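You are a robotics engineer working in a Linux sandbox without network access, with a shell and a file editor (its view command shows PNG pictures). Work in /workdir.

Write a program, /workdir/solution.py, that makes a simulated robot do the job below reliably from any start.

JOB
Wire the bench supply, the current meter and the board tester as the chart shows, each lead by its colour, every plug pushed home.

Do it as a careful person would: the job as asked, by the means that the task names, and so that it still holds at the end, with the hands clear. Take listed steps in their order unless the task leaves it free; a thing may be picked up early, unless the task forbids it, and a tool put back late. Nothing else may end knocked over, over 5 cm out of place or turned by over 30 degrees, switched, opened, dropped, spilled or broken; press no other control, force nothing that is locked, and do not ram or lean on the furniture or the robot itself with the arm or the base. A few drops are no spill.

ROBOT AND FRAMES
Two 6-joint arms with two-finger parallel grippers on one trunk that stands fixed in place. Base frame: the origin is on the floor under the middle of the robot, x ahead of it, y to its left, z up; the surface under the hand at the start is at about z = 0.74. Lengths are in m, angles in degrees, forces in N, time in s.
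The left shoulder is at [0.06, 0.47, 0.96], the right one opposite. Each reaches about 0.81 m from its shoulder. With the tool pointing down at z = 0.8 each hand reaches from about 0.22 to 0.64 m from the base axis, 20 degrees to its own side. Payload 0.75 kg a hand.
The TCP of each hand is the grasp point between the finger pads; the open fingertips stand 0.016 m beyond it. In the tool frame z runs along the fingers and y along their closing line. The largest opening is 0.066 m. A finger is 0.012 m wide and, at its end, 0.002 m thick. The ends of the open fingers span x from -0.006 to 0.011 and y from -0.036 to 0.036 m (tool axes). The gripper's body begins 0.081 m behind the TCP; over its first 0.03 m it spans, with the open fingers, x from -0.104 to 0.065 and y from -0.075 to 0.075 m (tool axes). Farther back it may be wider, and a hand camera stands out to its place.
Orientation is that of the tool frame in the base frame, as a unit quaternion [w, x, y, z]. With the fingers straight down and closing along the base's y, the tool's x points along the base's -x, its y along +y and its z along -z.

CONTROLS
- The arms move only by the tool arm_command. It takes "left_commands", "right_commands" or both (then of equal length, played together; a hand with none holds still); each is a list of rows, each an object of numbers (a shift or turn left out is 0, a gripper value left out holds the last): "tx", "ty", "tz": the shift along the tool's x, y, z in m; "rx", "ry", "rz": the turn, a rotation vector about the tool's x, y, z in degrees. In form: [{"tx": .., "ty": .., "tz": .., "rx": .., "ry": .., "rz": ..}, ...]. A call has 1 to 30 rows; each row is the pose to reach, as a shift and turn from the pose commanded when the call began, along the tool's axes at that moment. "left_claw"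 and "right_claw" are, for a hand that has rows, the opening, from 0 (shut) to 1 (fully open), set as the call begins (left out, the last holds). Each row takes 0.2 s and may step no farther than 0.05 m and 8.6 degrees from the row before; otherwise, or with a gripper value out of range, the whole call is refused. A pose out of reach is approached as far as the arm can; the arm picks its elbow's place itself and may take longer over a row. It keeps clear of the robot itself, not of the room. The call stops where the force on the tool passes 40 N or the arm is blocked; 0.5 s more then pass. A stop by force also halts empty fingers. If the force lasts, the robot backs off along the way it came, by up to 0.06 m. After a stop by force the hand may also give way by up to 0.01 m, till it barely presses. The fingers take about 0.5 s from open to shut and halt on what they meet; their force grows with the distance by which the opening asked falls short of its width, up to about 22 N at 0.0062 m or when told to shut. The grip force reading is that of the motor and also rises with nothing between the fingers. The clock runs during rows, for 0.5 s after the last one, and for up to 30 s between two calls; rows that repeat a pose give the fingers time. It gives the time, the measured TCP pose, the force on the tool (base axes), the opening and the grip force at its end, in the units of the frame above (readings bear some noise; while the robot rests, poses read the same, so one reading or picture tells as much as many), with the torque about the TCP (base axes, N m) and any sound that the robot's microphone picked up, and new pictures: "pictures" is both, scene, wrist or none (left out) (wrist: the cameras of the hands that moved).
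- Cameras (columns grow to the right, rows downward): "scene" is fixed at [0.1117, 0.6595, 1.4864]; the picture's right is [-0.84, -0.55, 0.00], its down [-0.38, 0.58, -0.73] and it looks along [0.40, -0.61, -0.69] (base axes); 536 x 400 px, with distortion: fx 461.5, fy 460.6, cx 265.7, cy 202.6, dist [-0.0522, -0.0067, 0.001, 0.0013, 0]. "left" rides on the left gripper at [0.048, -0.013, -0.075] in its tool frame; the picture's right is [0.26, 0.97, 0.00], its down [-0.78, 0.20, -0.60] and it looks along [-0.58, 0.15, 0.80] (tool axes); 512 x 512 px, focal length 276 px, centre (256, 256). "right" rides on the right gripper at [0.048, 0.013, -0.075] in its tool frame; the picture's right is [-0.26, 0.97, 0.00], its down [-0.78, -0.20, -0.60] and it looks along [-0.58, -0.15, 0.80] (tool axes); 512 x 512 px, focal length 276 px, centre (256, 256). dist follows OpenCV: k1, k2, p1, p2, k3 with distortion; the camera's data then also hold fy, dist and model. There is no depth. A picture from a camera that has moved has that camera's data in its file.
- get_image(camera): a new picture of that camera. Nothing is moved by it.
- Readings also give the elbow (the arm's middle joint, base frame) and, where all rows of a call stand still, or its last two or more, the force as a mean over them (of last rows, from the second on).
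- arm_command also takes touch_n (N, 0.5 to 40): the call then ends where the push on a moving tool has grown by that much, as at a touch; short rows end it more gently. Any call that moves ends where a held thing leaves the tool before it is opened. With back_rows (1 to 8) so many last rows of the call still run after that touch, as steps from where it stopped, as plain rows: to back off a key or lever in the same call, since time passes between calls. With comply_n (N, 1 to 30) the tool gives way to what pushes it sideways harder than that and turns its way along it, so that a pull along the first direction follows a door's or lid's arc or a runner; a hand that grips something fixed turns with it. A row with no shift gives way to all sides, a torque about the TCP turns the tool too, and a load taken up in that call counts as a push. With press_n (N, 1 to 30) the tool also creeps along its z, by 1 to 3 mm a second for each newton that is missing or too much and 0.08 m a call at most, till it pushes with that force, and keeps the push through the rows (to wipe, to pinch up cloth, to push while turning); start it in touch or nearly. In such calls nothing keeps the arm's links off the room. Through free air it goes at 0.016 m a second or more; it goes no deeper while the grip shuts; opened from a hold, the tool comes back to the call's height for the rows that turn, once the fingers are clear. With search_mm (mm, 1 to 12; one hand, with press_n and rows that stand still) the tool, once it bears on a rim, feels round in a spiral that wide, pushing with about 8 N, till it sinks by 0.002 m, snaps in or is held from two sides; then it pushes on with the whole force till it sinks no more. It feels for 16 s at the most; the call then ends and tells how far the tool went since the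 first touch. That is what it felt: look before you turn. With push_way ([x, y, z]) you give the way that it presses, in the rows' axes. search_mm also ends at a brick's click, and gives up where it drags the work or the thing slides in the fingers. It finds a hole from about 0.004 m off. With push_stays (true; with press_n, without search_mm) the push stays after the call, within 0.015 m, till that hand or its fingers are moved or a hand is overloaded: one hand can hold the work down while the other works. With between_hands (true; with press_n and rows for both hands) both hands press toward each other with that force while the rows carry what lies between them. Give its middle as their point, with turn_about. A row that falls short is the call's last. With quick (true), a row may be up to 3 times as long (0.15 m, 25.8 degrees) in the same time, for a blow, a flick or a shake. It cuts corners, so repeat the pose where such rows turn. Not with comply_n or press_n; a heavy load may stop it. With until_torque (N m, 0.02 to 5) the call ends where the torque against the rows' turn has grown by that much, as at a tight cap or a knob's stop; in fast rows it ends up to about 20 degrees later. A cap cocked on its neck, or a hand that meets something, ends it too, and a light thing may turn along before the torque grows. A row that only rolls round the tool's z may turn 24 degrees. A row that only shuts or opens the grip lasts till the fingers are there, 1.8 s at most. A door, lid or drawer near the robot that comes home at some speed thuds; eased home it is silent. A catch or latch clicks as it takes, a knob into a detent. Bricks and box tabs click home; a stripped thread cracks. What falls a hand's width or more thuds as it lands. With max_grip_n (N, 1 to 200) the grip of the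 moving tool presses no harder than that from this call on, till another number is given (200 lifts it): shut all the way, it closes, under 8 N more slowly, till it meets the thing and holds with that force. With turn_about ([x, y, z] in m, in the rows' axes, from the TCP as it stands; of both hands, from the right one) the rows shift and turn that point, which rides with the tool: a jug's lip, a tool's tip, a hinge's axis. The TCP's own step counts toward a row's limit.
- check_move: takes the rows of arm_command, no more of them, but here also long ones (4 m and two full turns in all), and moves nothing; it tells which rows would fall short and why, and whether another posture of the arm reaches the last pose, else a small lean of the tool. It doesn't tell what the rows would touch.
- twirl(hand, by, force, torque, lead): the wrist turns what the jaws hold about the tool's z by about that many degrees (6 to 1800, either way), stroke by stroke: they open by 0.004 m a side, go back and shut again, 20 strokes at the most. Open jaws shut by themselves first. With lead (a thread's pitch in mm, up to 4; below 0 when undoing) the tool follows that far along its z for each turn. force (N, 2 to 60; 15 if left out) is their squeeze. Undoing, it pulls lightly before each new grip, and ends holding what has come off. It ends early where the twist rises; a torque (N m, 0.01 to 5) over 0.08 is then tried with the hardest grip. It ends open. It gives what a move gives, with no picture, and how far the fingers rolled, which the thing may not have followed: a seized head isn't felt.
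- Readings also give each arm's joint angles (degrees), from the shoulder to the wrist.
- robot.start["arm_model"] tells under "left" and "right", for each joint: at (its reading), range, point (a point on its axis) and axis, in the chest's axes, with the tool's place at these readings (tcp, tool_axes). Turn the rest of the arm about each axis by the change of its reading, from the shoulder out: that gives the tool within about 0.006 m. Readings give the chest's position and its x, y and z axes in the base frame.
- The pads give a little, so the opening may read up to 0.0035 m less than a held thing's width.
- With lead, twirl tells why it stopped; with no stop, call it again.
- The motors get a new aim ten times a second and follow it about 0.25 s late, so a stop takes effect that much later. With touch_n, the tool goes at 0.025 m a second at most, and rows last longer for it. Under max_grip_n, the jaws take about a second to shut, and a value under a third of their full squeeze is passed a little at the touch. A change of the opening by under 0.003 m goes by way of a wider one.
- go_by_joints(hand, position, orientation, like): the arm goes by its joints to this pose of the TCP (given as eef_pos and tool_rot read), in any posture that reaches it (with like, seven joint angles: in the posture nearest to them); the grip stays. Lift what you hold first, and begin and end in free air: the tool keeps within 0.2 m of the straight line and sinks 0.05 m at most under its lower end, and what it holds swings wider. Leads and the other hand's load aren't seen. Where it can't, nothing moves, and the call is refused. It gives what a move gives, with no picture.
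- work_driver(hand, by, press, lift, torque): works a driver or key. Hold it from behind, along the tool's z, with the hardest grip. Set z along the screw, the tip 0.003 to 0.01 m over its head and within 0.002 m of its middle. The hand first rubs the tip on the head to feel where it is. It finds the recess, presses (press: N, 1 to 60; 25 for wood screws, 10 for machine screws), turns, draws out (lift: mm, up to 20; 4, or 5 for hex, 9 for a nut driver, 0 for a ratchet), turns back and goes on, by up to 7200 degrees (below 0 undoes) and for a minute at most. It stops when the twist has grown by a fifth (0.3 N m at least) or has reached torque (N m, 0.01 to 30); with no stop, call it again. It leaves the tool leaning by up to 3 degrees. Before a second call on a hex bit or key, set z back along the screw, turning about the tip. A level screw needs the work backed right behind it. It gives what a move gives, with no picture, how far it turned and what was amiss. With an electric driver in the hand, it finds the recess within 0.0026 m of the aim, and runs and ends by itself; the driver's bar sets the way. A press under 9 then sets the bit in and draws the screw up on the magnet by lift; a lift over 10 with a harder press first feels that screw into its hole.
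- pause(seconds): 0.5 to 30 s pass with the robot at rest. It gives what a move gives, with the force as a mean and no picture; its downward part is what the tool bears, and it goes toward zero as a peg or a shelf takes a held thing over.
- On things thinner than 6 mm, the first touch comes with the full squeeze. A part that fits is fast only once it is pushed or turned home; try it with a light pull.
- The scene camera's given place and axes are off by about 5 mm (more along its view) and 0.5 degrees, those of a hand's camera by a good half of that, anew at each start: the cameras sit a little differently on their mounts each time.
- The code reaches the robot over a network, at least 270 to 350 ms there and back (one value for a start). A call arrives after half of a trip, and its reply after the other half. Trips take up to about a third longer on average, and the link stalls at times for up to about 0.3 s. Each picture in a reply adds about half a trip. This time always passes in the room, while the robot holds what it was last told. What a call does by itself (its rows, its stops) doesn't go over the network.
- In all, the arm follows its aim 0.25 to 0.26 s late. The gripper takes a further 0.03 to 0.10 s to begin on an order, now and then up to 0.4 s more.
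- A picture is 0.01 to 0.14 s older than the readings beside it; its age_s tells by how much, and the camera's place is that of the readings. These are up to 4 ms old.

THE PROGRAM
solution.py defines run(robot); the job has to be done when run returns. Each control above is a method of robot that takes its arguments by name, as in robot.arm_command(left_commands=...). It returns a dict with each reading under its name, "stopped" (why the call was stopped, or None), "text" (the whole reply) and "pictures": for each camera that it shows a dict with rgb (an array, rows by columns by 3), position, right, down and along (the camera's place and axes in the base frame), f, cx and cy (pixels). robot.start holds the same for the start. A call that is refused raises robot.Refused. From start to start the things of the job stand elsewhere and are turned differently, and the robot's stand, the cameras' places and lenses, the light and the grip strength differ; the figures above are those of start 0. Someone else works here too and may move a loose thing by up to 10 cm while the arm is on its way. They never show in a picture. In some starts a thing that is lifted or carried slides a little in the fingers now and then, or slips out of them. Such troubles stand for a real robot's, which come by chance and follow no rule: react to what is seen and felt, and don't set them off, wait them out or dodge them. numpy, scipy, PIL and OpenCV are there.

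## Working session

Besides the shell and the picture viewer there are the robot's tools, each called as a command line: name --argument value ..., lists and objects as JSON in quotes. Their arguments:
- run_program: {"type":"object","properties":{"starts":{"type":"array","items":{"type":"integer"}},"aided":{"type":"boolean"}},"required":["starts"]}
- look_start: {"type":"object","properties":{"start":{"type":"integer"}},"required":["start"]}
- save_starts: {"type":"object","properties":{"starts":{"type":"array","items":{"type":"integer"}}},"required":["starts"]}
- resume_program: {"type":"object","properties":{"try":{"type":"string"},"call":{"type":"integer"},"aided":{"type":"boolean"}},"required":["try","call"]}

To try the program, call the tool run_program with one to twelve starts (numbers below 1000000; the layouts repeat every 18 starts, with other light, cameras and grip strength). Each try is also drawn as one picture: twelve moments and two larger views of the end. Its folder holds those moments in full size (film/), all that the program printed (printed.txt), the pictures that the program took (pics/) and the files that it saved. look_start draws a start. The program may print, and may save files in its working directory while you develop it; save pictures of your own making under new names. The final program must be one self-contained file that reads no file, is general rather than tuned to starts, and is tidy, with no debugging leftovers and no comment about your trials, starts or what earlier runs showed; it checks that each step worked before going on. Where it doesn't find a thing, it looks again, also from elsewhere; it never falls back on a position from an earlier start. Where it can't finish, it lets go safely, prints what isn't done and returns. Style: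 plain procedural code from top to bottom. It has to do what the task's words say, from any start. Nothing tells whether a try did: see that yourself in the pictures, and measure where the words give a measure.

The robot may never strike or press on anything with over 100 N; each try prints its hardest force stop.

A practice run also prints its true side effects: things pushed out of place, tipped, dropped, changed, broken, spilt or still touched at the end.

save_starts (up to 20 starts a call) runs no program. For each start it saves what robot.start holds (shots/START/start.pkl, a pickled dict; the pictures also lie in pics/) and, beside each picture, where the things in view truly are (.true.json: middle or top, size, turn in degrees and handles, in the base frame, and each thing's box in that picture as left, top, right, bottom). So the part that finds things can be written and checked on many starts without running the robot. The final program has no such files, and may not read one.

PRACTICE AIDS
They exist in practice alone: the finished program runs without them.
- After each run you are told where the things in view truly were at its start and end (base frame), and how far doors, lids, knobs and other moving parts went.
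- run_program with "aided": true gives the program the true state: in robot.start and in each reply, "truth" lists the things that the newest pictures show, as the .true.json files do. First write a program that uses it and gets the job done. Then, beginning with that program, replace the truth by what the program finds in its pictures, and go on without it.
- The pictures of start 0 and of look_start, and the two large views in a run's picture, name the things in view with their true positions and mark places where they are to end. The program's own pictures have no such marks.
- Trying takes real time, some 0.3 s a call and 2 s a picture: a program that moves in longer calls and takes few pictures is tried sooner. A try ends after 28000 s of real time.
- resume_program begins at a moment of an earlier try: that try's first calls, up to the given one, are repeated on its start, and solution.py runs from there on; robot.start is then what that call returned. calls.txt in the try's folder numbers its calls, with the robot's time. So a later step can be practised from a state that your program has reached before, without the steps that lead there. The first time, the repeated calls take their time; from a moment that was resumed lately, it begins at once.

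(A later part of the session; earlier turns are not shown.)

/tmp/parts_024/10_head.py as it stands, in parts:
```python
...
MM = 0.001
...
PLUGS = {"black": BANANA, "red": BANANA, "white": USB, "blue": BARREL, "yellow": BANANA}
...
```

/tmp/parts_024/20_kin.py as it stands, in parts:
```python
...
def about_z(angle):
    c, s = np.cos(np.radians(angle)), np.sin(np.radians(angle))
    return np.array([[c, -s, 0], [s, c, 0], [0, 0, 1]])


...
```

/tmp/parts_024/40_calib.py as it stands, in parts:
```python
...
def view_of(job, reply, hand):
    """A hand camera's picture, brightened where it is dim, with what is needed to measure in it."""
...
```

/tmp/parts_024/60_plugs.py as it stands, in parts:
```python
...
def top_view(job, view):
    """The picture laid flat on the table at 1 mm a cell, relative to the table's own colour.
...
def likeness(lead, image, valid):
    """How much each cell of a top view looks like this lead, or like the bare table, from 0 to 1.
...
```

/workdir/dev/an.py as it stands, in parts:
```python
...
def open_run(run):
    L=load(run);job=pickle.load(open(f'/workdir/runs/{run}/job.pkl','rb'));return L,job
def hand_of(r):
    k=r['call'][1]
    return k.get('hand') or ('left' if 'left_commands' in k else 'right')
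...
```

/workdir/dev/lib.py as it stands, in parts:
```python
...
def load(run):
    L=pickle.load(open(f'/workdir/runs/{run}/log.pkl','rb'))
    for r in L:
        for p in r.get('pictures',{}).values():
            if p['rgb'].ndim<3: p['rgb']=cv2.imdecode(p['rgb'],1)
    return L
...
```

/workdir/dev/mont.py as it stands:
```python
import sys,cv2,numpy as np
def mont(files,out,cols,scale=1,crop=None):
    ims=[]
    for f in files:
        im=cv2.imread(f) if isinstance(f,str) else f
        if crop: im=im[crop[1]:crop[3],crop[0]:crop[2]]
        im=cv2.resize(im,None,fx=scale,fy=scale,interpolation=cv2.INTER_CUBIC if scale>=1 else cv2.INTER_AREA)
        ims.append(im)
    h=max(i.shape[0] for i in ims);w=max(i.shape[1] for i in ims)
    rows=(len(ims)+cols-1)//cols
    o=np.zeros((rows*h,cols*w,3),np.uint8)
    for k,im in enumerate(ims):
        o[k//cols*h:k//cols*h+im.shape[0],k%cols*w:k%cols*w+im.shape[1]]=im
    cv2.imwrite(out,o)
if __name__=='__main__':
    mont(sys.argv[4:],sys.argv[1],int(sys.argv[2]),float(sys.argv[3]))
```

```bash
cd /workdir && python3 dev/ev.py 024_start179 20 147 | grep -v "^.* \(close_on\|pick_up\|direct_grip\|lifting\)" | cut -c1-150; grep -n "survey" runs/024_start179/events.txt | head -5 | cut -c1-420; cat dev/t69.py dev/t67.py dev/t68.py dev/lib.py
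```

```text
25 survey [black red white blue yellow] -> None  [(377.2,-155.0 h-115) (449.6,196.0 h86)] [(393.5,24.0 h-82) (345.6,385.7 h98)] [(442.8,-236.6 h-75) (
56 clear_apron blue
56 clear_apron yellow
56   take yellow-tester -> right p15 r0 FETCH
56     look_again (379.1,-89.6 h-75) -> (378.9,-90.1 h-75) 114/0.50 114/0.48 104/0.31 116/0.99
58     cable_beside  -> False
67   put_down  -> None  [(305.7,-115.1 h-90)]
71   survey [black red white blue yellow] -> None  [(376.5,-157.1 h-116) (449.6,196.0 h86)] [(392.6,24.5 h-83) (343.8,387.0 h97)] [(443.5,-236.7 h-75)
78 clear_apron red
78   take red-meter -> left p15 r0 FETCH
78     look_again (343.8,387.0 h97) -> (344.1,386.4 h98) 127/0.37 41/0.66 52/0.58 116/1.00
79     cable_beside  -> False
84   put_down  -> None  [(263.7,411.4 h90)]
88   take red-supply -> left p15 r0 FETCH
88     look_again (392.6,24.5 h-83) -> None 98/0.73 120/0.22 119/0.23 116/0.23
90     survey [red] -> None  [(261.0,413.1 h96) (393.0,78.8 h-66)]
95     look_again (393.0,78.8 h-66) -> (394.1,77.9 h-66) 105/0.63 104/0.59 94/0.32 115/1.00
96     cable_beside  -> False
104   put_down  -> None  [(257.7,82.9 h-90)]
108   survey [black red white blue yellow] -> None  [(376.4,-157.4 h-115) (449.6,196.0 h86)] [(253.2,82.7 h-96) (250.8,442.0 h105)] [(442.7,-234.0 h-7
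115 clear_apron black
115   take black-supply -> left p15 r-12 FETCH
115     look_again (449.6,196.0 h86) -> (447.8,197.1 h85) 104/0.49 120/0.52 112/0.56 114/0.61
117     cable_beside  -> False
125   put_down  -> None  [(311.7,222.1 h90)]
129   take black-tester -> right p15 r0 FETCH
129     look_again (376.4,-157.4 h-115) -> (380.7,-134.2 h-73) 139/0.27 115/0.14 116/0.14 115/0.24
132     look_again (380.7,-134.2 h-73) -> (381.4,-134.2 h-73) 129/0.40 124/0.41 114/0.38 117/1.00
133     cable_beside  -> False
139   put_down  -> None  [(275.7,-159.2 h-90)]
143   survey [black red white blue yellow] -> None  [(274.7,-160.4 h-90) (310.8,202.1 h81)] [(253.1,81.6 h-96) (250.5,443.1 h105)] [(442.4,-233.9 h-76
3:25 survey [black red white blue yellow] -> None  [(377.2,-155.0,746.0 h-115 t0) (449.6,196.0,746.0 h86 t0)] [(393.5,24.0,746.0 h-82 t0) (345.6,385.7,746.0 h98 t0)] [(442.8,-236.6,744.4 h-75 t0) (489.1,-362.7,744.4 h97 t0)] [(280.4,42.9,746.0 h-115 t0) (310.4,389.9,746.0 h107 t0)] [(379.1,-89.6,746.0 h-75 t0) (252.5,382.8,746.0 h105 t0)]
13:71   survey [black red white blue yellow] -> None  [(376.5,-157.1,746.0 h-116 t0) (449.6,196.0,746.0 h86 t0)] [(392.6,24.5,746.0 h-83 t0) (343.8,387.0,746.0 h97 t0)] [(443.5,-236.7,744.4 h-75 t0) (489.1,-362.7,744.4 h97 t0)] [(278.6,37.3,746.0 h-110 t0) (309.7,392.2,746.0 h105 t0)] [(305.1,-114.8,746.0 h-93 t0) (256.7,361.6,746.0 h105 t0)]
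25:90     survey [red] -> None  [(261.0,413.1,746.0 h96 t0) (393.0,78.8,746.0 h-66 t0)]
32:108   survey [black red white blue yellow] -> None  [(376.4,-157.4,746.0 h-115 t0) (449.6,196.0,746.0 h86 t0)] [(253.2,82.7,746.0 h-96 t0) (250.8,442.0,746.0 h105 t0)] [(442.7,-234.0,744.4 h-76 t0) (489.1,-362.7,744.4 h97 t0)] [(278.9,37.4,746.0 h-110 t0) (309.7,392.2,746.0 h105 t0)] [(305.3,-117.2,746.0 h-94 t0) (254.3,361.2,746.0 h105 t0)]
50:143   survey [black red white blue yellow] -> None  [(274.7,-160.4,746.0 h-90 t0) (310.8,202.1,746.0 h81 t0)] [(253.1,81.6,746.0 h-96 t0) (250.5,443.1,746.0 h105 t0)] [(442.4,-233.9,744.4 h-76 t0) (489.1,-362.7,744.4 h97 t0)] [(278.5,36.7,746.0 h-110 t0) (309.9,392.0,746.0 h105 t0)] [(304.8,-115.7,746.0 h-94 t0) (253.8,361.8,746.0 h105 t0)]
"""t69.py RUN a b x y: crops round a table point in all pictures"""
from an import *
L,job=open_run(sys.argv[1]);ims=[];P=np.array([float(sys.argv[4]),float(sys.argv[5]),.746])
for i in range(int(sys.argv[2]),int(sys.argv[3])):
    r=L[i]
    if not r.get('pictures'): continue
    vars(job).update(vars(pickle.loads(r['state'])));v=view_of(job,r,hand_of(r));loc=place(invert(camera_of(job,v)),P);c=project(v,loc)
    if loc[2]<0 or sample(v.clear,c[None])[0]<3: continue
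    s=v.focal*.045/loc[2];im=cv2.warpAffine(bgr(v),np.array([[110/s,0,110-c[0]*110/s],[0,110/s,110-c[1]*110/s]]),(220,220),flags=cv2.INTER_CUBIC)[::-1,::-1].copy()
    flat=top_view(job,v);G=[(round(s,2),round(heading(g[1]))) for s,g in plug_guesses(job,'white',*flat) if np.linalg.norm(place(g,MIDDLE)-P)<.02]
    F=[(round(f.sureness,2),round(roll_of(f.pose))) for f in find_plugs(job,v,'white',flat) if np.linalg.norm(place(f.pose,MIDDLE)-P)<.02]
    cv2.putText(im,f"{i} {G}",(2,12),0,.4,(0,0,255),1);cv2.putText(im,f"{F}",(2,214),0,.4,(0,0,255),1);ims.append(im)
mont(ims[:21],'v/a.png',7,1)
"""white detections in survey pictures, old code against new"""
from an import *
from t30 import show
import time
old={};exec(''.join(open(f).read() for f in sorted(glob.glob('/tmp/parts_022/*.py'))),old)
R=[];T=[0,0];n=0
for run in sys.argv[2:]:
    L,job=open_run(run)
    idx=[i for i,r in enumerate(L) if r.get('pictures') and r['tag'] in('survey',)]
    for i in idx[:14]:
        r=L[i];vars(job).update(vars(pickle.loads(r['state'])));v=view_of(job,r,hand_of(r));flat=top_view(job,v);n+=1
        t=time.time();A=old['find_plugs'](job,v,'white',flat);T[0]+=time.time()-t
        t=time.time();B=find_plugs(job,v,'white',flat);T[1]+=time.time()-t
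        for f in B:
            if in_work_area(job,f.pose):
                o=max([a.sureness for a in A if apart(a.pose,f.pose)<.02],default=0)
                R.append(dict(run=run,i=i,s=f.sureness,old=o,roll=roll_of(f.pose),im=show(v,job,f.pose,'white')))
print(n,T);pickle.dump(R,open(sys.argv[1],'wb'))
from an import *
R=sorted(pickle.load(open('/tmp/w0.pkl','rb'))+pickle.load(open('/tmp/w1.pkl','rb')),key=lambda r:r['s']);ims=[]
print(len(R),np.histogram([r['s'] for r in R],[0,.55,.6,.65,.7,.8,2])[0],np.histogram([r['old'] for r in R],[0,.1,.55,.6,.65,.7,.8,2])[0],R[0]['im'].shape)
for r in R[:72]:
    im=cv2.resize(r['im'],(130,130));cv2.putText(im,'%.2f>%.2f r%.0f'%(r['old'],r['s'],r['roll']),(2,12),0,.42,(0,0,255),1);ims.append(im)
mont(ims,'v/a.png',12,1)
import glob,os,pickle,sys
def source(upto=99):
    return ''.join(open(f).read() for f in sorted(glob.glob('/workdir/parts/*.py')) if int(os.path.basename(f)[:2])<=upto)
exec(compile(source(),'/tmp/sol_all.py','exec'),globals())
open('/tmp/sol_all.py','w').write(source())
np.set_printoptions(suppress=True,precision=2,linewidth=220,floatmode='fixed')
from mont import mont
from zoom import zoom
def dots(im,pix,box,s,col=(0,255,0),r=1):
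    for u,v in pix:
        if np.isfinite(u) and abs(u)<5000 and abs(v)<5000: cv2.circle(im,(int(((u-box[0]+.5)*s-.5)*8),int(((v-box[1]+.5)*s-.5)*8)),r*8,col,-1,cv2.LINE_AA,3)
def bgr(view): return view.image.clip(0,255).astype(np.uint8)[...,::-1].copy()
def load(run):
    L=pickle.load(open(f'/workdir/runs/{run}/log.pkl','rb'))
    for r in L:
        for p in r.get('pictures',{}).values():
            if p['rgb'].ndim<3: p['rgb']=cv2.imdecode(p['rgb'],1)
    return L
def roll_of(plug): return (np.degrees(np.arctan2(plug[1][2, 1], plug[1][2, 2])) + 90) % 180 - 90
def droop_of(p): return -np.degrees(np.arcsin(p[1][2,0]))
```

```bash
cd /workdir/dev && python3 t69.py 024_start179 25 56 0.489 -0.375 && cp ../v/a.png ../v/b1.png 2>/dev/null; ls ../v/a.png v 2>/dev/null; cd /workdir; python3 dev/t69.py 024_start179 25 56 0.489 -0.375; cp v/a.png v/b1.png; python3 dev/t69.py 024_start179 25 56 0.362 0.107; python3 - <<'E'
import cv2,numpy as np
a=cv2.imread('/workdir/v/b1.png');b=cv2.imread('/workdir/v/a.png');w=max(a.shape[1],b.shape[1])
f=lambda m:np.pad(m,((0,0),(0,w-m.shape[1]),(0,0)))
cv2.imwrite('/workdir/v/a.png',np.vstack([f(a),f(b)]))
E
```

```text
../v/a.png
```

View /workdir/v/a.png

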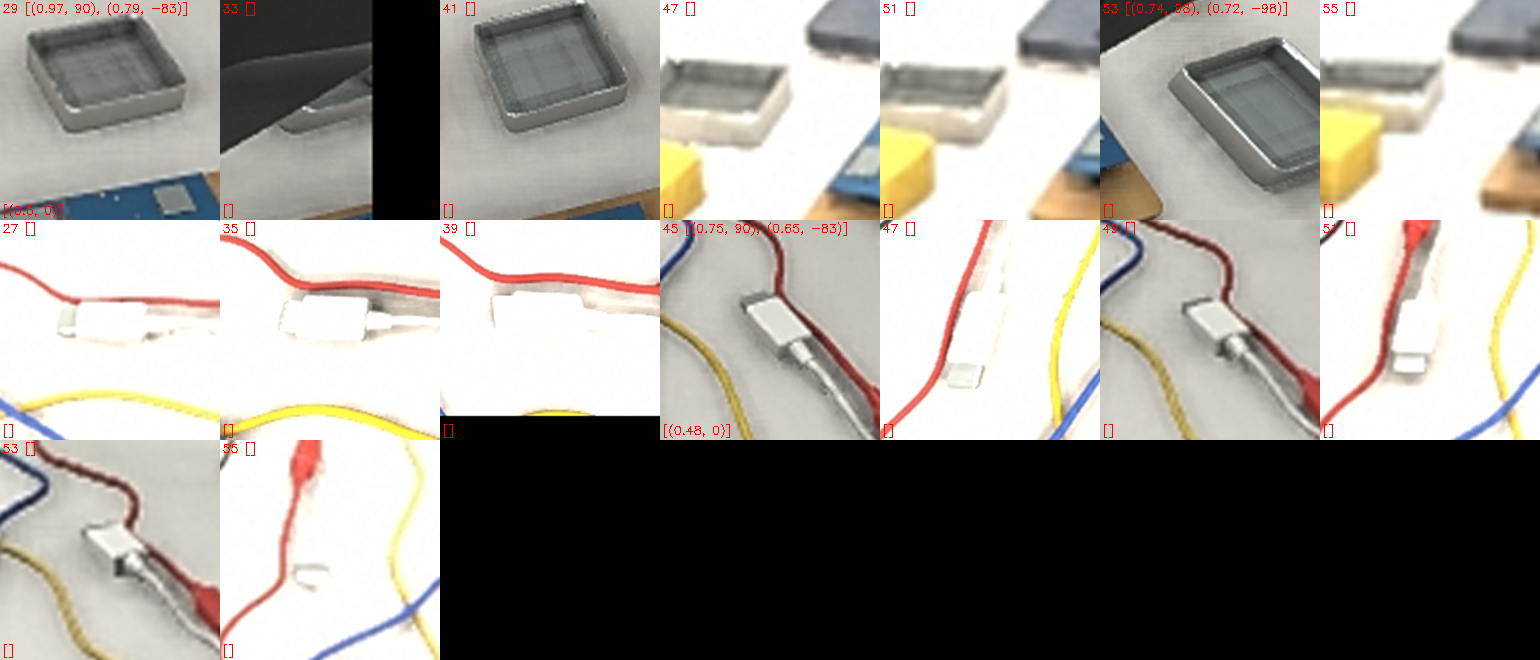

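```bash
cd /workdir && python3 dev/ev.py 024_start189 20 260 | grep -v "^.* \(close_on\|direct_grip\|lifting\|measure\|clear_apron\)" | cut -c1-120; cat dev/t70.py; python3 dev/t70.py 024_start189:20-37 024_start189:68-74 024_start189:130-140 024_start189:173-200
```

```text
26 survey [black red white blue yellow] -> None  [(420.8,-165.0 h-75) (326.6,190.7 h105)] [(374.0,-109.1 h-90) (393.3,25
37   take white-supply -> right p15 r0 FETCH
37     look_again (355.4,19.8 h76) -> (353.1,19.7 h78) 184/0.62 186/0.67 186/0.64 185/0.64
39     cable_beside  -> False
39     pick_up  -> True 192/0.89
45   put_down  -> None  [(314.4,44.7 h90)]
49   survey [black red white blue yellow] -> None  [(420.3,-165.3 h-75) (326.6,190.7 h105)] [(392.2,257.4 h88) (372.3,-1
57   take black-tester -> right p15 r0 FETCH
57     look_again (420.3,-165.3 h-75) -> (421.4,-165.2 h-75) 134/0.24 137/0.24 117/0.29 121/1.00
58     cable_beside  -> False
58     pick_up  -> True 142/0.99
65   put_down  -> None  [(260.4,-235.2 h-90)]
69   survey [black red white blue yellow] -> None  [(256.4,-236.7 h-97) (331.3,114.4 h99)] [(367.9,-106.5 h-62) (393.4,2
74 plug_in red-supply
74   take red-supply -> left p30 r0 direct
74     look_again (367.9,-106.5 h-62) -> (367.8,-108.5 h-64) 123/0.79 125/0.70 123/0.66 120/0.97
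75     cable_beside  -> False
75     pick_up  -> True 136/0.88
81   insert  -> True
84     push  -> 17.9
100       ! snap
105 plug_in red-meter
105   take red-meter -> left p30 r0 direct
105     look_again (393.4,246.6 h77) -> (399.4,267.6 h65) 118/0.61 117/0.33 119/0.33 117/0.32
106     look_again (399.4,267.6 h65) -> (399.7,267.1 h65) 74/0.12 44/0.54 57/0.24 130/1.00
107     cable_beside  -> False
107     pick_up  -> True 136/0.97
113   insert  -> True
116     push  -> 17.9
131       ! snap
136 survey [black red white blue yellow] -> None  [(329.4,122.3 h137) (261.3,-187.4 h-127)] [] [(279.0,-318.5 h-98) (314
140 plug_in black-supply
140   take black-supply -> left p30 r-12 direct
140     look_again (329.4,122.3 h137) -> (328.3,122.9 h136) 108/0.29 111/0.48 106/0.19 120/1.00
143     cable_beside  -> False
143     pick_up  -> True 135/1.00
148   insert  -> True
152     push  -> 17.3
168       ! snap
173 plug_in black-tester
173   take black-tester -> right p30 r6 direct
173     look_again (261.3,-187.4 h-127) -> None 133/0.22 121/0.20 119/0.20 114/0.22
176     survey [black] -> None  [(262.0,-177.8 h-130)]
200     look_again (262.0,-177.8 h-130) -> (261.9,-178.2 h-130) 125/0.41 126/0.40 128/0.40 119/1.00
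203     cable_beside  -> True
203     look_again (261.9,-178.2 h-130) -> (262.1,-177.7 h-130) 123/0.31 123/0.31 117/0.30 117/0.98
204     look_again (262.1,-177.7 h-130) -> (261.9,-177.5 h-131) 116/0.62 115/0.67 107/0.34 118/1.00
205     pick_up  -> False 141/0.97
217     look_again (261.9,-177.5 h-131) -> None 131/0.42 131/0.59 133/0.58 118/0.59
218     survey [black] -> None  [(263.1,-174.4 h-139)]
242     look_again (263.1,-174.4 h-139) -> (264.2,-174.8 h-137) 140/0.25 136/0.23 131/0.26 120/0.97
245     pick_up  -> True 134/0.97
253   insert  -> False
255     ! arrived failed (385.6,-224.1,816.6 h-180 t-30) at (376.3,-200.2,820.0 h-176 t-31)
255   put_down  -> None  [(264.2,-174.8 h-137)]
257     ! arrived failed (365.6,-223.6,819.6 h180 t-30) at (361.6,-203.5,823.0 h-177 t-31)
"""t70.py RUN:a-b ...: mosaic top views of survey pictures"""
from an import *
ims=[]
for a in sys.argv[1:]:
    run,rg=a.split(':');lo,hi=map(int,rg.split('-'));L,job=open_run(run);M=np.zeros(AREA_CELLS+(3,),np.float32);D=np.full(AREA_CELLS,9.)
    for i in range(lo,hi+1):
        r=L[i]
        if not r.get('pictures') or r['tag']!='survey': continue
        vars(job).update(vars(pickle.loads(r['state'])));v=view_of(job,r,hand_of(r));im,valid,o=top_view(job,v);f=int(round((o[1]-AREA_CORNER[1])/MM));c=camera_of(job,v)[0]
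        x,y=np.meshgrid(o[0]+np.arange(450)*MM,o[1]+np.arange(800)*MM,indexing='ij');d=np.where(valid,np.hypot(x-c[0],y-c[1]),9)
        m=d<D[:,f:f+800];M[:,f:f+800][m]=im[m];D[:,f:f+800][m]=d[m]
    im=(M[:340,300:1070][::-1,::-1,::-1]*200).clip(0,255).astype(np.uint8).copy();cv2.putText(im,a,(4,20),0,.6,(0,255,0),2);ims.append(im)
mont(ims,'v/a.png',2,1)
```

View /workdir/v/a.png

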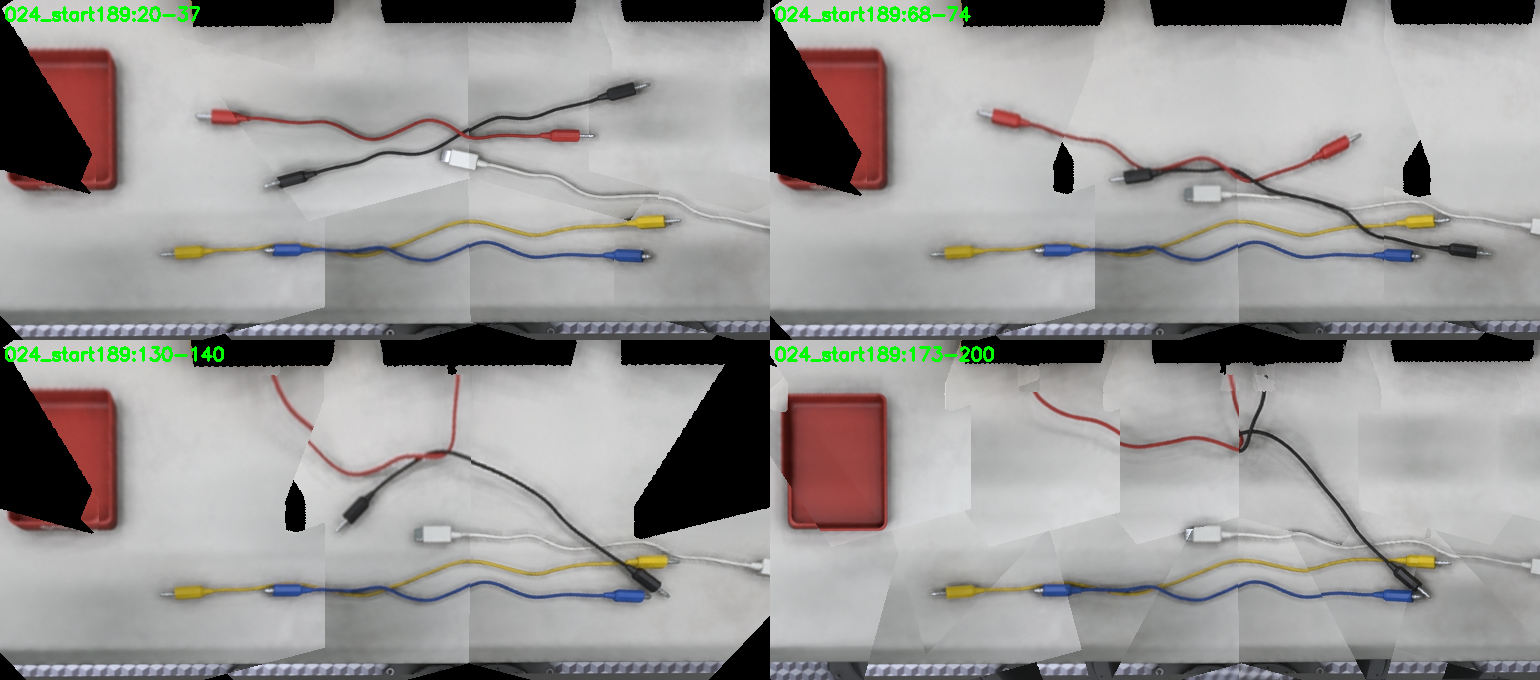

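```bash
cd /workdir && cat > dev/t79.py <<'E'
"""first-survey mosaics of given layouts"""
import glob,re,sys,subprocess
pick={}
for f in sorted(glob.glob('/workdir/runs/02[1-9]_start*/events.txt')):
    run=f.split('/')[-2];st=int(run.split('start')[1])
    T=[l for l in open(f) if re.match(r'\d+ \S',l)]
    k=next(i for i,l in enumerate(T) if ' survey' in l)
    pick.setdefault(st%18,[]).append('%s:%s-%d'%(run,T[k].split()[0],int(T[k+1].split()[0])-1))
if __name__=='__main__':
    subprocess.run(['python3','dev/t70.py']+[pick[int(k)][-1] for k in sys.argv[1:]])
E
python3 dev/t79.py 0 1 2 3 4 5 6 7; cp v/a.png v/b1.png; python3 dev/t79.py 8 10 11 12 13 14 15 16 17
```

```text
(no output)
```

View /workdir/v/b1.png

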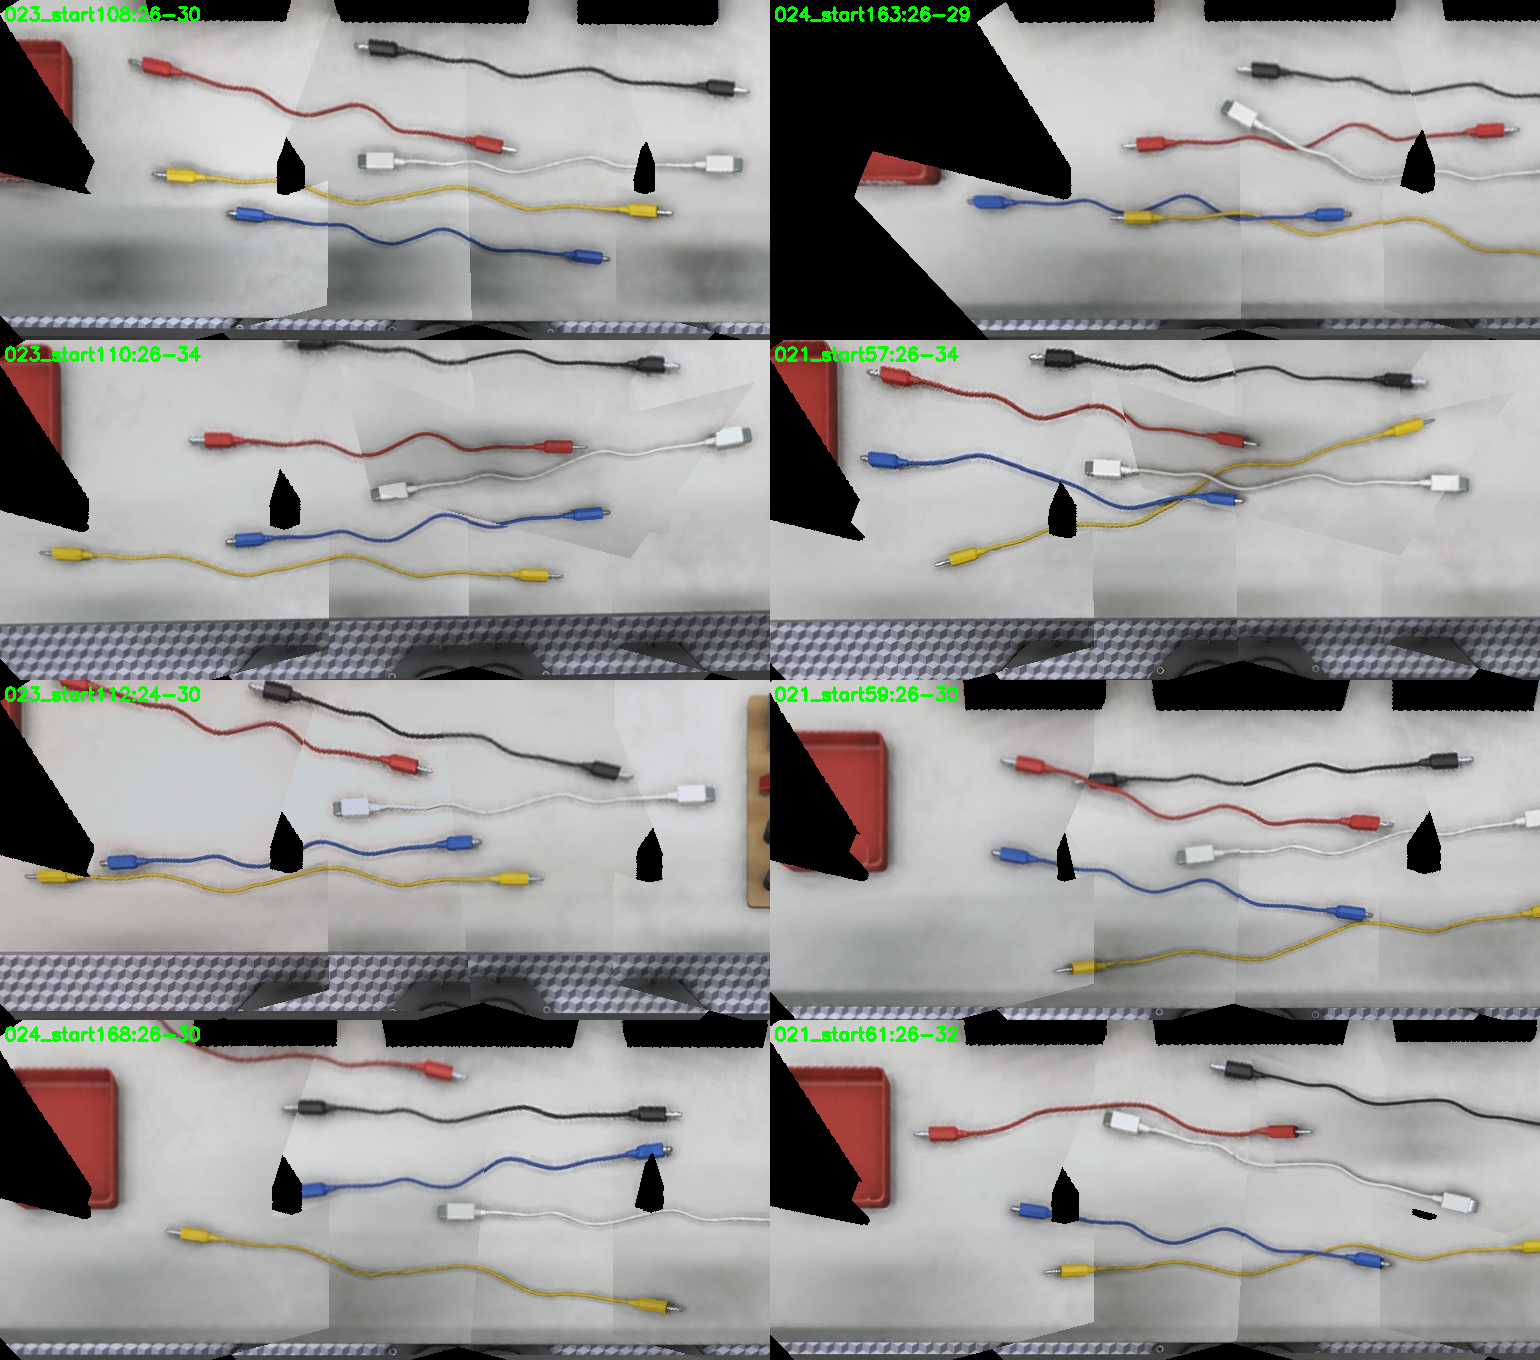

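View /workdir/v/a.png

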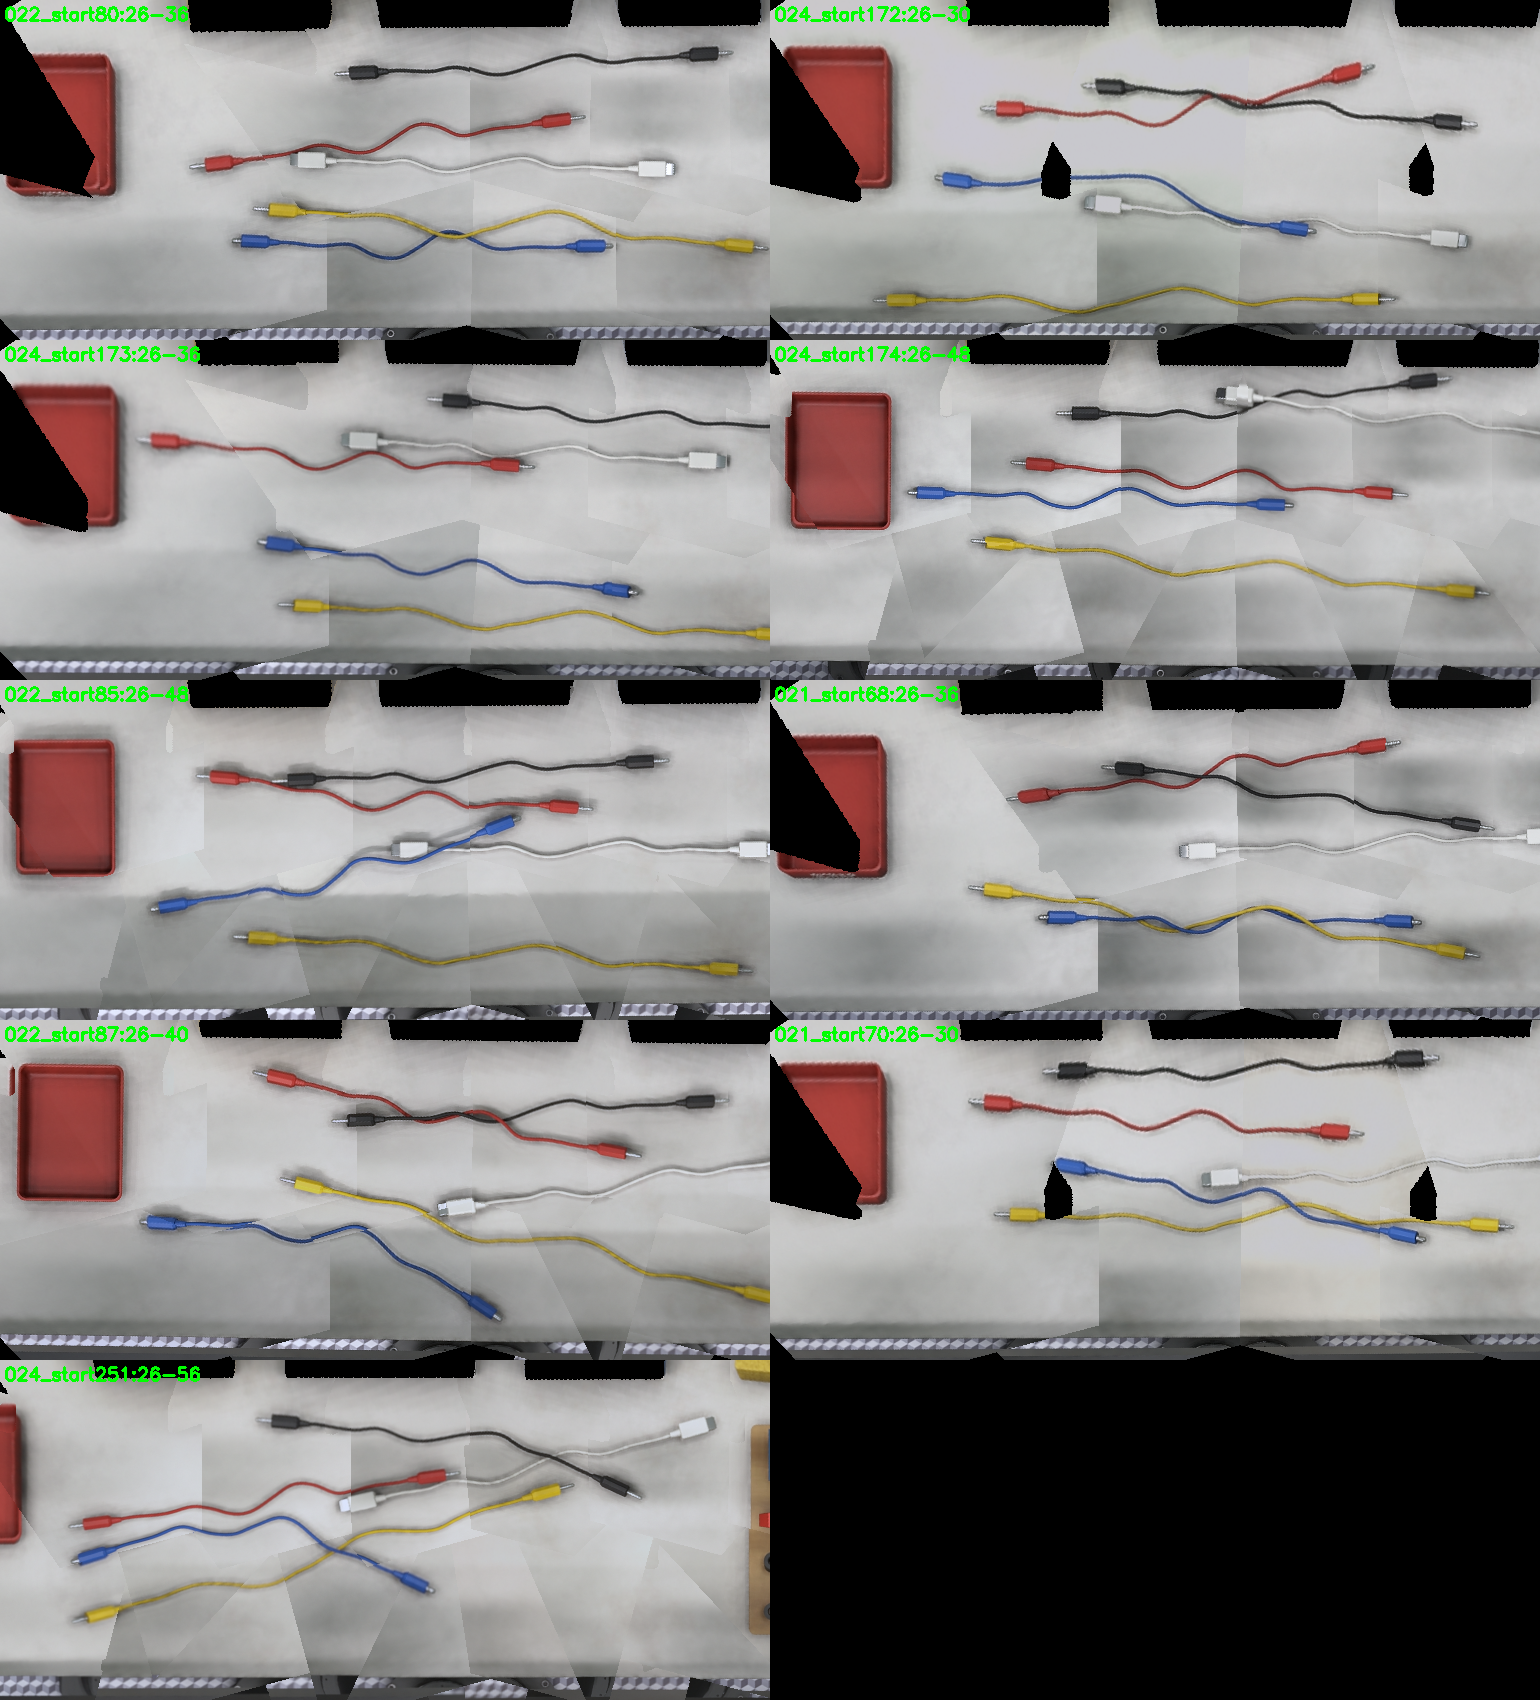

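```bash
cd /workdir && cat dev/an.py | head -30; cat > dev/t80.py <<'E'
"""collect first-survey top views"""
from an import *
import re
from multiprocessing import Pool
def one(f):
    run=f.split('/')[-2]
    T=[l for l in open(f) if re.match(r'\d+ \S',l)]
    k=next(i for i,l in enumerate(T) if ' survey' in l);a,b=int(T[k].split()[0]),int(T[k+1].split()[0])
    L,job=open_run(run);pics=[]
    for r in L[a:b]:
        if r.get('pictures') and r['tag']=='survey': pics.append(r)
    nxt=next(r for r in L[b:] if r.get('pictures'))
    groups=re.findall(r'\[((?:\([^)]*\) ?)*)\]',T[k].split('->')[1])
    lying={n:[(np.array([float(x),float(y),float(z)])*MM,about_z(float(h))) for x,y,z,h in re.findall(r'\((-?[\d.]+),(-?[\d.]+),([\d.]+) h(-?\d+)',g)] for n,g in zip(PLUGS,groups)}
    views=[]
    for r in pics:
        vars(job).update(vars(pickle.loads(r['state'])));views.append((r['state'],view_of(job,r,hand_of(r))))
    for _,v in views: v.image=v.image.astype(np.float16);v.clear=np.minimum(v.clear,250).astype(np.float16)
    pickle.dump((job,lying,views),open(f'/tmp/first/{run}.pkl','wb'));return run,len(views)
os.makedirs('/tmp/first',exist_ok=True)
print(Pool(4).map(one,sorted(glob.glob('/workdir/runs/02[1-9]_start*/events.txt'))))
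E
nproc; df -h /tmp | tail -1; sed -n 1,60p parts/30_edges.py | grep -n "def view_of" -A16; grep -n "def view_of" -A16 parts/40_calib.py
```

```text
import sys; sys.path.insert(0,'/workdir/dev')
from lib import *
def open_run(run):
    L=load(run);job=pickle.load(open(f'/workdir/runs/{run}/job.pkl','rb'));return L,job
def hand_of(r):
    k=r['call'][1]
    return k.get('hand') or ('left' if 'left_commands' in k else 'right')
def segments(L):
    out=[]
    for i,r in enumerate(L[1:],1):
        if not out or out[-1][0]!=r['tag']: out.append([r['tag'],i,i])
        out[-1][2]=i
    return out
def trace(L,job,a,b):
    for i in range(a,b+1):
        r=L[i];h=hand_of(r);arm=job.arms[h];q=inverse(h,read_pose(r,h));P=true_pose(arm,q)
        if i==a:
            sock=min(((l,n) for n in BOXES for l in BOXES[n][2]),key=lambda s:np.linalg.norm(socket_pose(job,*s)[0]-P[0]));print(sock,h,q.round());S=socket_pose(job,*sock);R0=P[1]
        print(i,S[1].T@(P[0]-S[0])/MM,'rot',R0@turn_between(R0,P[1]),'lead',r['aim'][h]-q,'F',np.array(r[h+'_ft_force']).round(),'gap %.1f'%(r[h+'_finger_gap']*1000),r['stopped'] or '')
if __name__=='__main__':
    L,job=open_run(sys.argv[1])
    if len(sys.argv)==2:
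        print(' '.join(f'{t}:{a}-{b}' for t,a,b in segments(L)))
        T={}
        for t,a,b in segments(L):
            k=T.setdefault(t.split(' ')[0],[0,0,0]);k[0]+=b-a+1;k[1]+=round(L[b]['time_s']-L[a-1]['time_s']);k[2]+=sum(len(L[i].get('pictures',{})) for i in range(a,b+1))
        print(T)
    else:
        np.set_printoptions(precision=1)
        for a,b in zip(sys.argv[2::2],sys.argv[3::2]): trace(L,job,int(a),int(b))
2
/dev/vda        252G   14G   69G  17% /
21:def view_of(job, reply, hand):
22-    """A hand camera's picture, brightened where it is dim, with what is needed to measure in it."""
23-    picture = reply["pictures"][hand]
24-    image = np.array(picture["rgb"], np.float32)
25-    image *= np.clip(195 / (np.percentile(image[::4, ::4], 85) + 1), 1, 1.5)
26-    view = SimpleNamespace(hand=hand, image=image, focal=picture["f"], gap=reply[hand + "_finger_gap"],
27-                           centre=np.array([picture["cx"], picture["cy"]]) - 0.5,
28-                           joints=inverse(hand, read_pose(reply, hand)))
29-    view.clear = clear_of_fingers(view, job.arms[hand].mount)
30-    return view
31-
32-
33-def finger_outline(view, _):
34-    rows = []
35-    for side in (-1, 1):
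36-        blade = (FINGER[0] + [0, view.gap / 2, 0]) * [1, side, 1]
37-        for a, b, begin, end, spacing in ((0, 1, 0.2, 0.8, 0.4), (1, 2, 0.04, 0.85, 1.5), (4, 3, 0.45, 0.95, 1.5)):
```

```bash
cd /workdir && sed -i 's/Pool(4)/Pool(2)/' dev/t80.py && time python3 dev/t80.py | tr -d "()'" | cut -c1-300
cat > dev/t81.py <<'E'
from an import *
import itertools,time
def load_first(f):
    job,lying,views=pickle.load(open(f,'rb'));out=[]
    for st,v in views:
        vars(job).update(vars(pickle.loads(st)));v.image=v.image.astype(np.float32);v.clear=v.clear.astype(np.float32);out.append((v,top_view(job,v)))
    job.lying=lying
    return job,out
def covers(lead,image,valid,origin):
    count,labels,stats,_=cv2.connectedComponentsWithStats(np.uint8(likeness(lead,image,valid)>0.5))
    pieces=[np.argwhere(labels==k) for k in range(1,count) if stats[k,4]>60]
    out=[]
    from scipy.spatial import cKDTree
    for a,b in itertools.combinations(pieces,2):
        d,k=cKDTree(a).query(b,distance_upper_bound=45)
        if np.isfinite(d.min()):
            p,q=a[k[d.argmin()]],b[d.argmin()]
            cells=tuple(np.round(np.linspace(p,q,12)[2:-2]).astype(int).T)
            out.append((d.min(),origin+(p+q)/2*MM,valid[cells].mean(),{o:likeness(o if o!='white' else 'table',image[cells][None],valid[cells][None]).mean() for o in PLUGS if o!=lead}))
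    return out
def cross(A,B):
    if len(A)<2 or len(B)<2: return None
    a,b=[[p[0][:2] for p in X] for X in (A,B)]
    t=np.linalg.lstsq(np.c_[a[1]-a[0],b[0]-b[1]],b[0]-a[0],rcond=None)[0]
    return a[0]+t[0]*(a[1]-a[0]) if np.all(np.abs(t-.5)<.55) else None
if __name__=='__main__':
  for f in sorted(glob.glob('/tmp/first/*.pkl'),key=lambda f:int(f.split('start')[1][:-4])%18):
    st=int(f.split('start')[1][:-4])
    if sys.argv[1:] and str(st%18) not in sys.argv[1:]: continue
    job,V=load_first(f);S=''
    C={l:[c for v,fl in V for c in covers(l,*fl) if c[2]>.99] for l in PLUGS if l!='white'};C['white']=[]
    for a,b in itertools.combinations(PLUGS,2):
        x=cross(job.lying[a],job.lying[b])
        if x is not None and x[0]>.31:
            S+=' | %s/%s '%(a[:3],b[:3])+' vs '.join(','.join('%d:%.1f@%d'%(c[0],c[3][t],np.linalg.norm(c[1]-x)/MM) for c in C[u] if np.linalg.norm(c[1]-x)<.12 and c[3][t]>.25) for t,u in((a,b),(b,a)))
    if S: print(st%18,st,len(V),S[:260])
E
time python3 dev/t81.py 1 3 9 10 12 14 15 13
```

```text
[021_start54, 4, 021_start55, 7, 021_start56, 4, 021_start57, 5, 021_start59, 4, 021_start60, 11, 021_start61, 5, 021_start64, 6, 021_start66, 4, 021_start68, 8, 021_start70, 4, 021_start71, 16, 022_start102, 12, 022_start74, 4, 022_start76, 10, 022_start78, 5, 022_start80, 8, 022_start81, 8, 022_st
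1 55 7  | red/whi  vs 9:1.0@92
1 163 3  | red/whi  vs 15:1.0@88,25:0.9@31
3 57 5  | whi/yel 8:0.8@33,5:1.0@33 vs  | blu/yel 15:0.5@7 vs 
9 117 8  | bla/red  vs 8:1.0@16,5:1.0@15,5:1.0@17
9 81 8  | bla/red  vs 7:0.9@14,8:1.0@15,5:1.0@15,5:1.0@17
9 189 8  | bla/red  vs 8:1.0@15,4:1.0@16,5:1.0@17
9 171 8  | bla/red  vs 7:1.0@15,4:1.0@15,5:1.0@16
9 81 8  | bla/red  vs 7:1.0@13,7:1.0@14,4:1.0@16,5:1.0@16
10 82 4  | bla/red 6:1.0@66 vs 
10 118 4  | bla/red  vs 
10 172 4  | bla/red 8:1.0@65 vs 
10 64 6  | bla/red 5:1.0@64,8:1.0@64,3:1.0@60 vs 
12 174 16  | bla/whi  vs 10:1.0@28,6:1.0@26,7:1.0@23,16:1.0@24,10:1.0@32,9:1.0@28,7:1.0@21
12 66 4  | bla/whi  vs 11:1.0@20
12 120 16  | bla/whi  vs 12:1.0@18,11:1.0@17,7:1.0@12,12:1.0@29,7:1.0@19,9:1.0@30
12 102 12  | bla/whi  vs 9:1.0@19,7:1.0@15,17:1.0@29,5:1.0@21
12 84 4  | bla/whi  vs 9:1.0@28,7:1.0@17,10:1.0@18
13 85 16  | whi/blu  vs 
14 68 8  | bla/red 7:1.0@40,3:1.0@39,5:1.0@37 vs 
15 87 11  | bla/red 7:1.0@14,5:1.0@14,6:1.0@40,4:1.0@11,4:1.0@36,4:1.0@10,5:1.0@37,5:1.0@40 vs 9:1.0@52,5:1.0@49,5:1.0@49
real	0m35.069s
user	0m52.847s
sys	0m5.584s

real	0m42.323s
user	0m42.863s
sys	0m0.753s
```

```bash
cd /workdir && python3 dev/t81.py 0 2 4 5 6 7 8 11 16 17; for r in 021_start57 022_start85 022_start87 021_start55 024_start174 021_start68 024_start172; do echo "$r: $(python3 dev/ev.py $r | cut -c1-420)"; done
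```

```text
5 59 4  | bla/red  vs 
7 61 5  | red/whi  vs 
17 89 16  | bla/whi  vs 
17 233 10  | bla/whi  vs 
17 143 11  | bla/whi  vs 41:0.8@75,36:0.9@68,26:1.0@109,41:0.8@77 | bla/yel  vs 
17 215 11  | bla/whi  vs 41:0.8@74,34:1.0@55,14:1.0@112,41:0.8@76
17 161 16  | bla/whi  vs 40:1.0@46,41:0.8@78,33:1.0@57,21:1.0@113,41:0.8@78
17 89 16  | bla/whi  vs  | bla/yel  vs 
17 107 4  | bla/yel  vs 
17 71 16  | bla/whi  vs 
17 251 16  | bla/whi  vs 
17 197 11  | bla/whi  vs 23:1.0@40,39:1.0@38,41:0.8@73,36:1.0@66,6:0.3@67,41:0.9@93
17 125 11  | bla/whi  vs 41:0.8@74 | bla/yel  vs 
021_start57: 35 ~yellow LPDS | 54 ~blue LPDS | 70 ~red LPDLLPDS | 102 black-supp LPIp* | 133 black-test LLPIp* | 168 red-supply LPIp* | 201 red-meter LLPIp* | 242 white-supp LPIp* | 271 white-test L-SLPIp* | 303 blue-suppl LPIp* | 330 blue-meter L-SLPIp* | 370 yellow-met LPIp* | 402 yellow-tes LLPIp* | 
022_start85: 49 ~blue LPDS | 69 ~white LPDLLPDS | 102 ~red LPDLPDS | 134 black-supp LPIp* | 166 black-test LLPIp* | 206 red-supply LPI-DLPIp* | 254 red-meter LLPIp* | 293 white-supp LPIp* | 322 white-test LLPIp* | 352 blue-suppl LP-c-<stop>LHFLPDLPIp* | 411 blue-meter LLPIp* | 447 yellow-met LHFLPDLPIp* | 490 yellow-tes FL-SLHFLPDLHFLPDLPIp* | 
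022_start87: 41 ~yellow LPDS | 60 ~white LPDS | 78 ~red LPDLLPDS | 112 black-supp LPIp* | 147 black-test LLPIp* | 187 red-supply LPIp* | 220 red-meter LLPIp* | 256 white-supp LPIp* | 286 white-test LLPIp* | 319 yellow-met LPIp* | 349 yellow-tes L-SLPIp* | 387 blue-suppl LPI-<arr>DLLPIp* | 436 blue-meter LPIp* | 
021_start55: 35 ~white LPDS | 57 ~red LPDL-SLPDS | 102 black-supp LPIp* | 135 black-test LLPIp* | 174 red-supply LPIp* | 211 red-meter LLPIp* | 250 white-supp LPIp* | 280 white-test LLPIp* | 313 blue-suppl LHFLPDLPIp* | 359 blue-meter LPIp* | 392 yellow-met LHFLFLPDLLPIp* | 443 yellow-tes L-SLPIp* | 
024_start174: 49 ~blue LPDLLPDS | 88 ~red LPDLLPDS | 122 ~white F-NLLPDL-SLPDS | 163 black-supp LPIp* | 194 black-test LLPIp* | 228 white-supp LPI-<arr>DLPIp* | 273 white-test LLPIp* | 307 red-supply LPIp* | 340 red-meter LLPIp* | 384 blue-suppl LPIp* | 415 blue-meter LPIp* | 446 yellow-met LPIp* | 478 yellow-tes LPIp* | 
021_start68: 37 ~white LPDLLPDS | 72 ~black LHLPDL-SLPDS | 118 red-supply LPI-DLPIp* | 166 red-meter LLPIp* | 202 black-supp LPIp* | 231 black-test LPIp* | 266 white-supp LPIp* | 296 white-test LLPIppp* | 361 blue-suppl LPIp* | 388 blue-meter LLPIp* | 422 yellow-met LPIp* | 457 yellow-tes LLPIp* | 
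024_start172: 31 ~black LPDLLPDS | 63 red-supply LPIp* | 99 red-meter LLPIp* | 143 black-supp LPIp* | 175 black-test L-SLPIp* | 212 blue-suppl LHFLPDLPIp* | 257 blue-meter LLPIp* | 289 white-supp LPIp* | 318 white-test LLPIp* | 353 yellow-met FLHFLPDLPIp* | 393 yellow-tes FLHFLPDLPIp* | 
```

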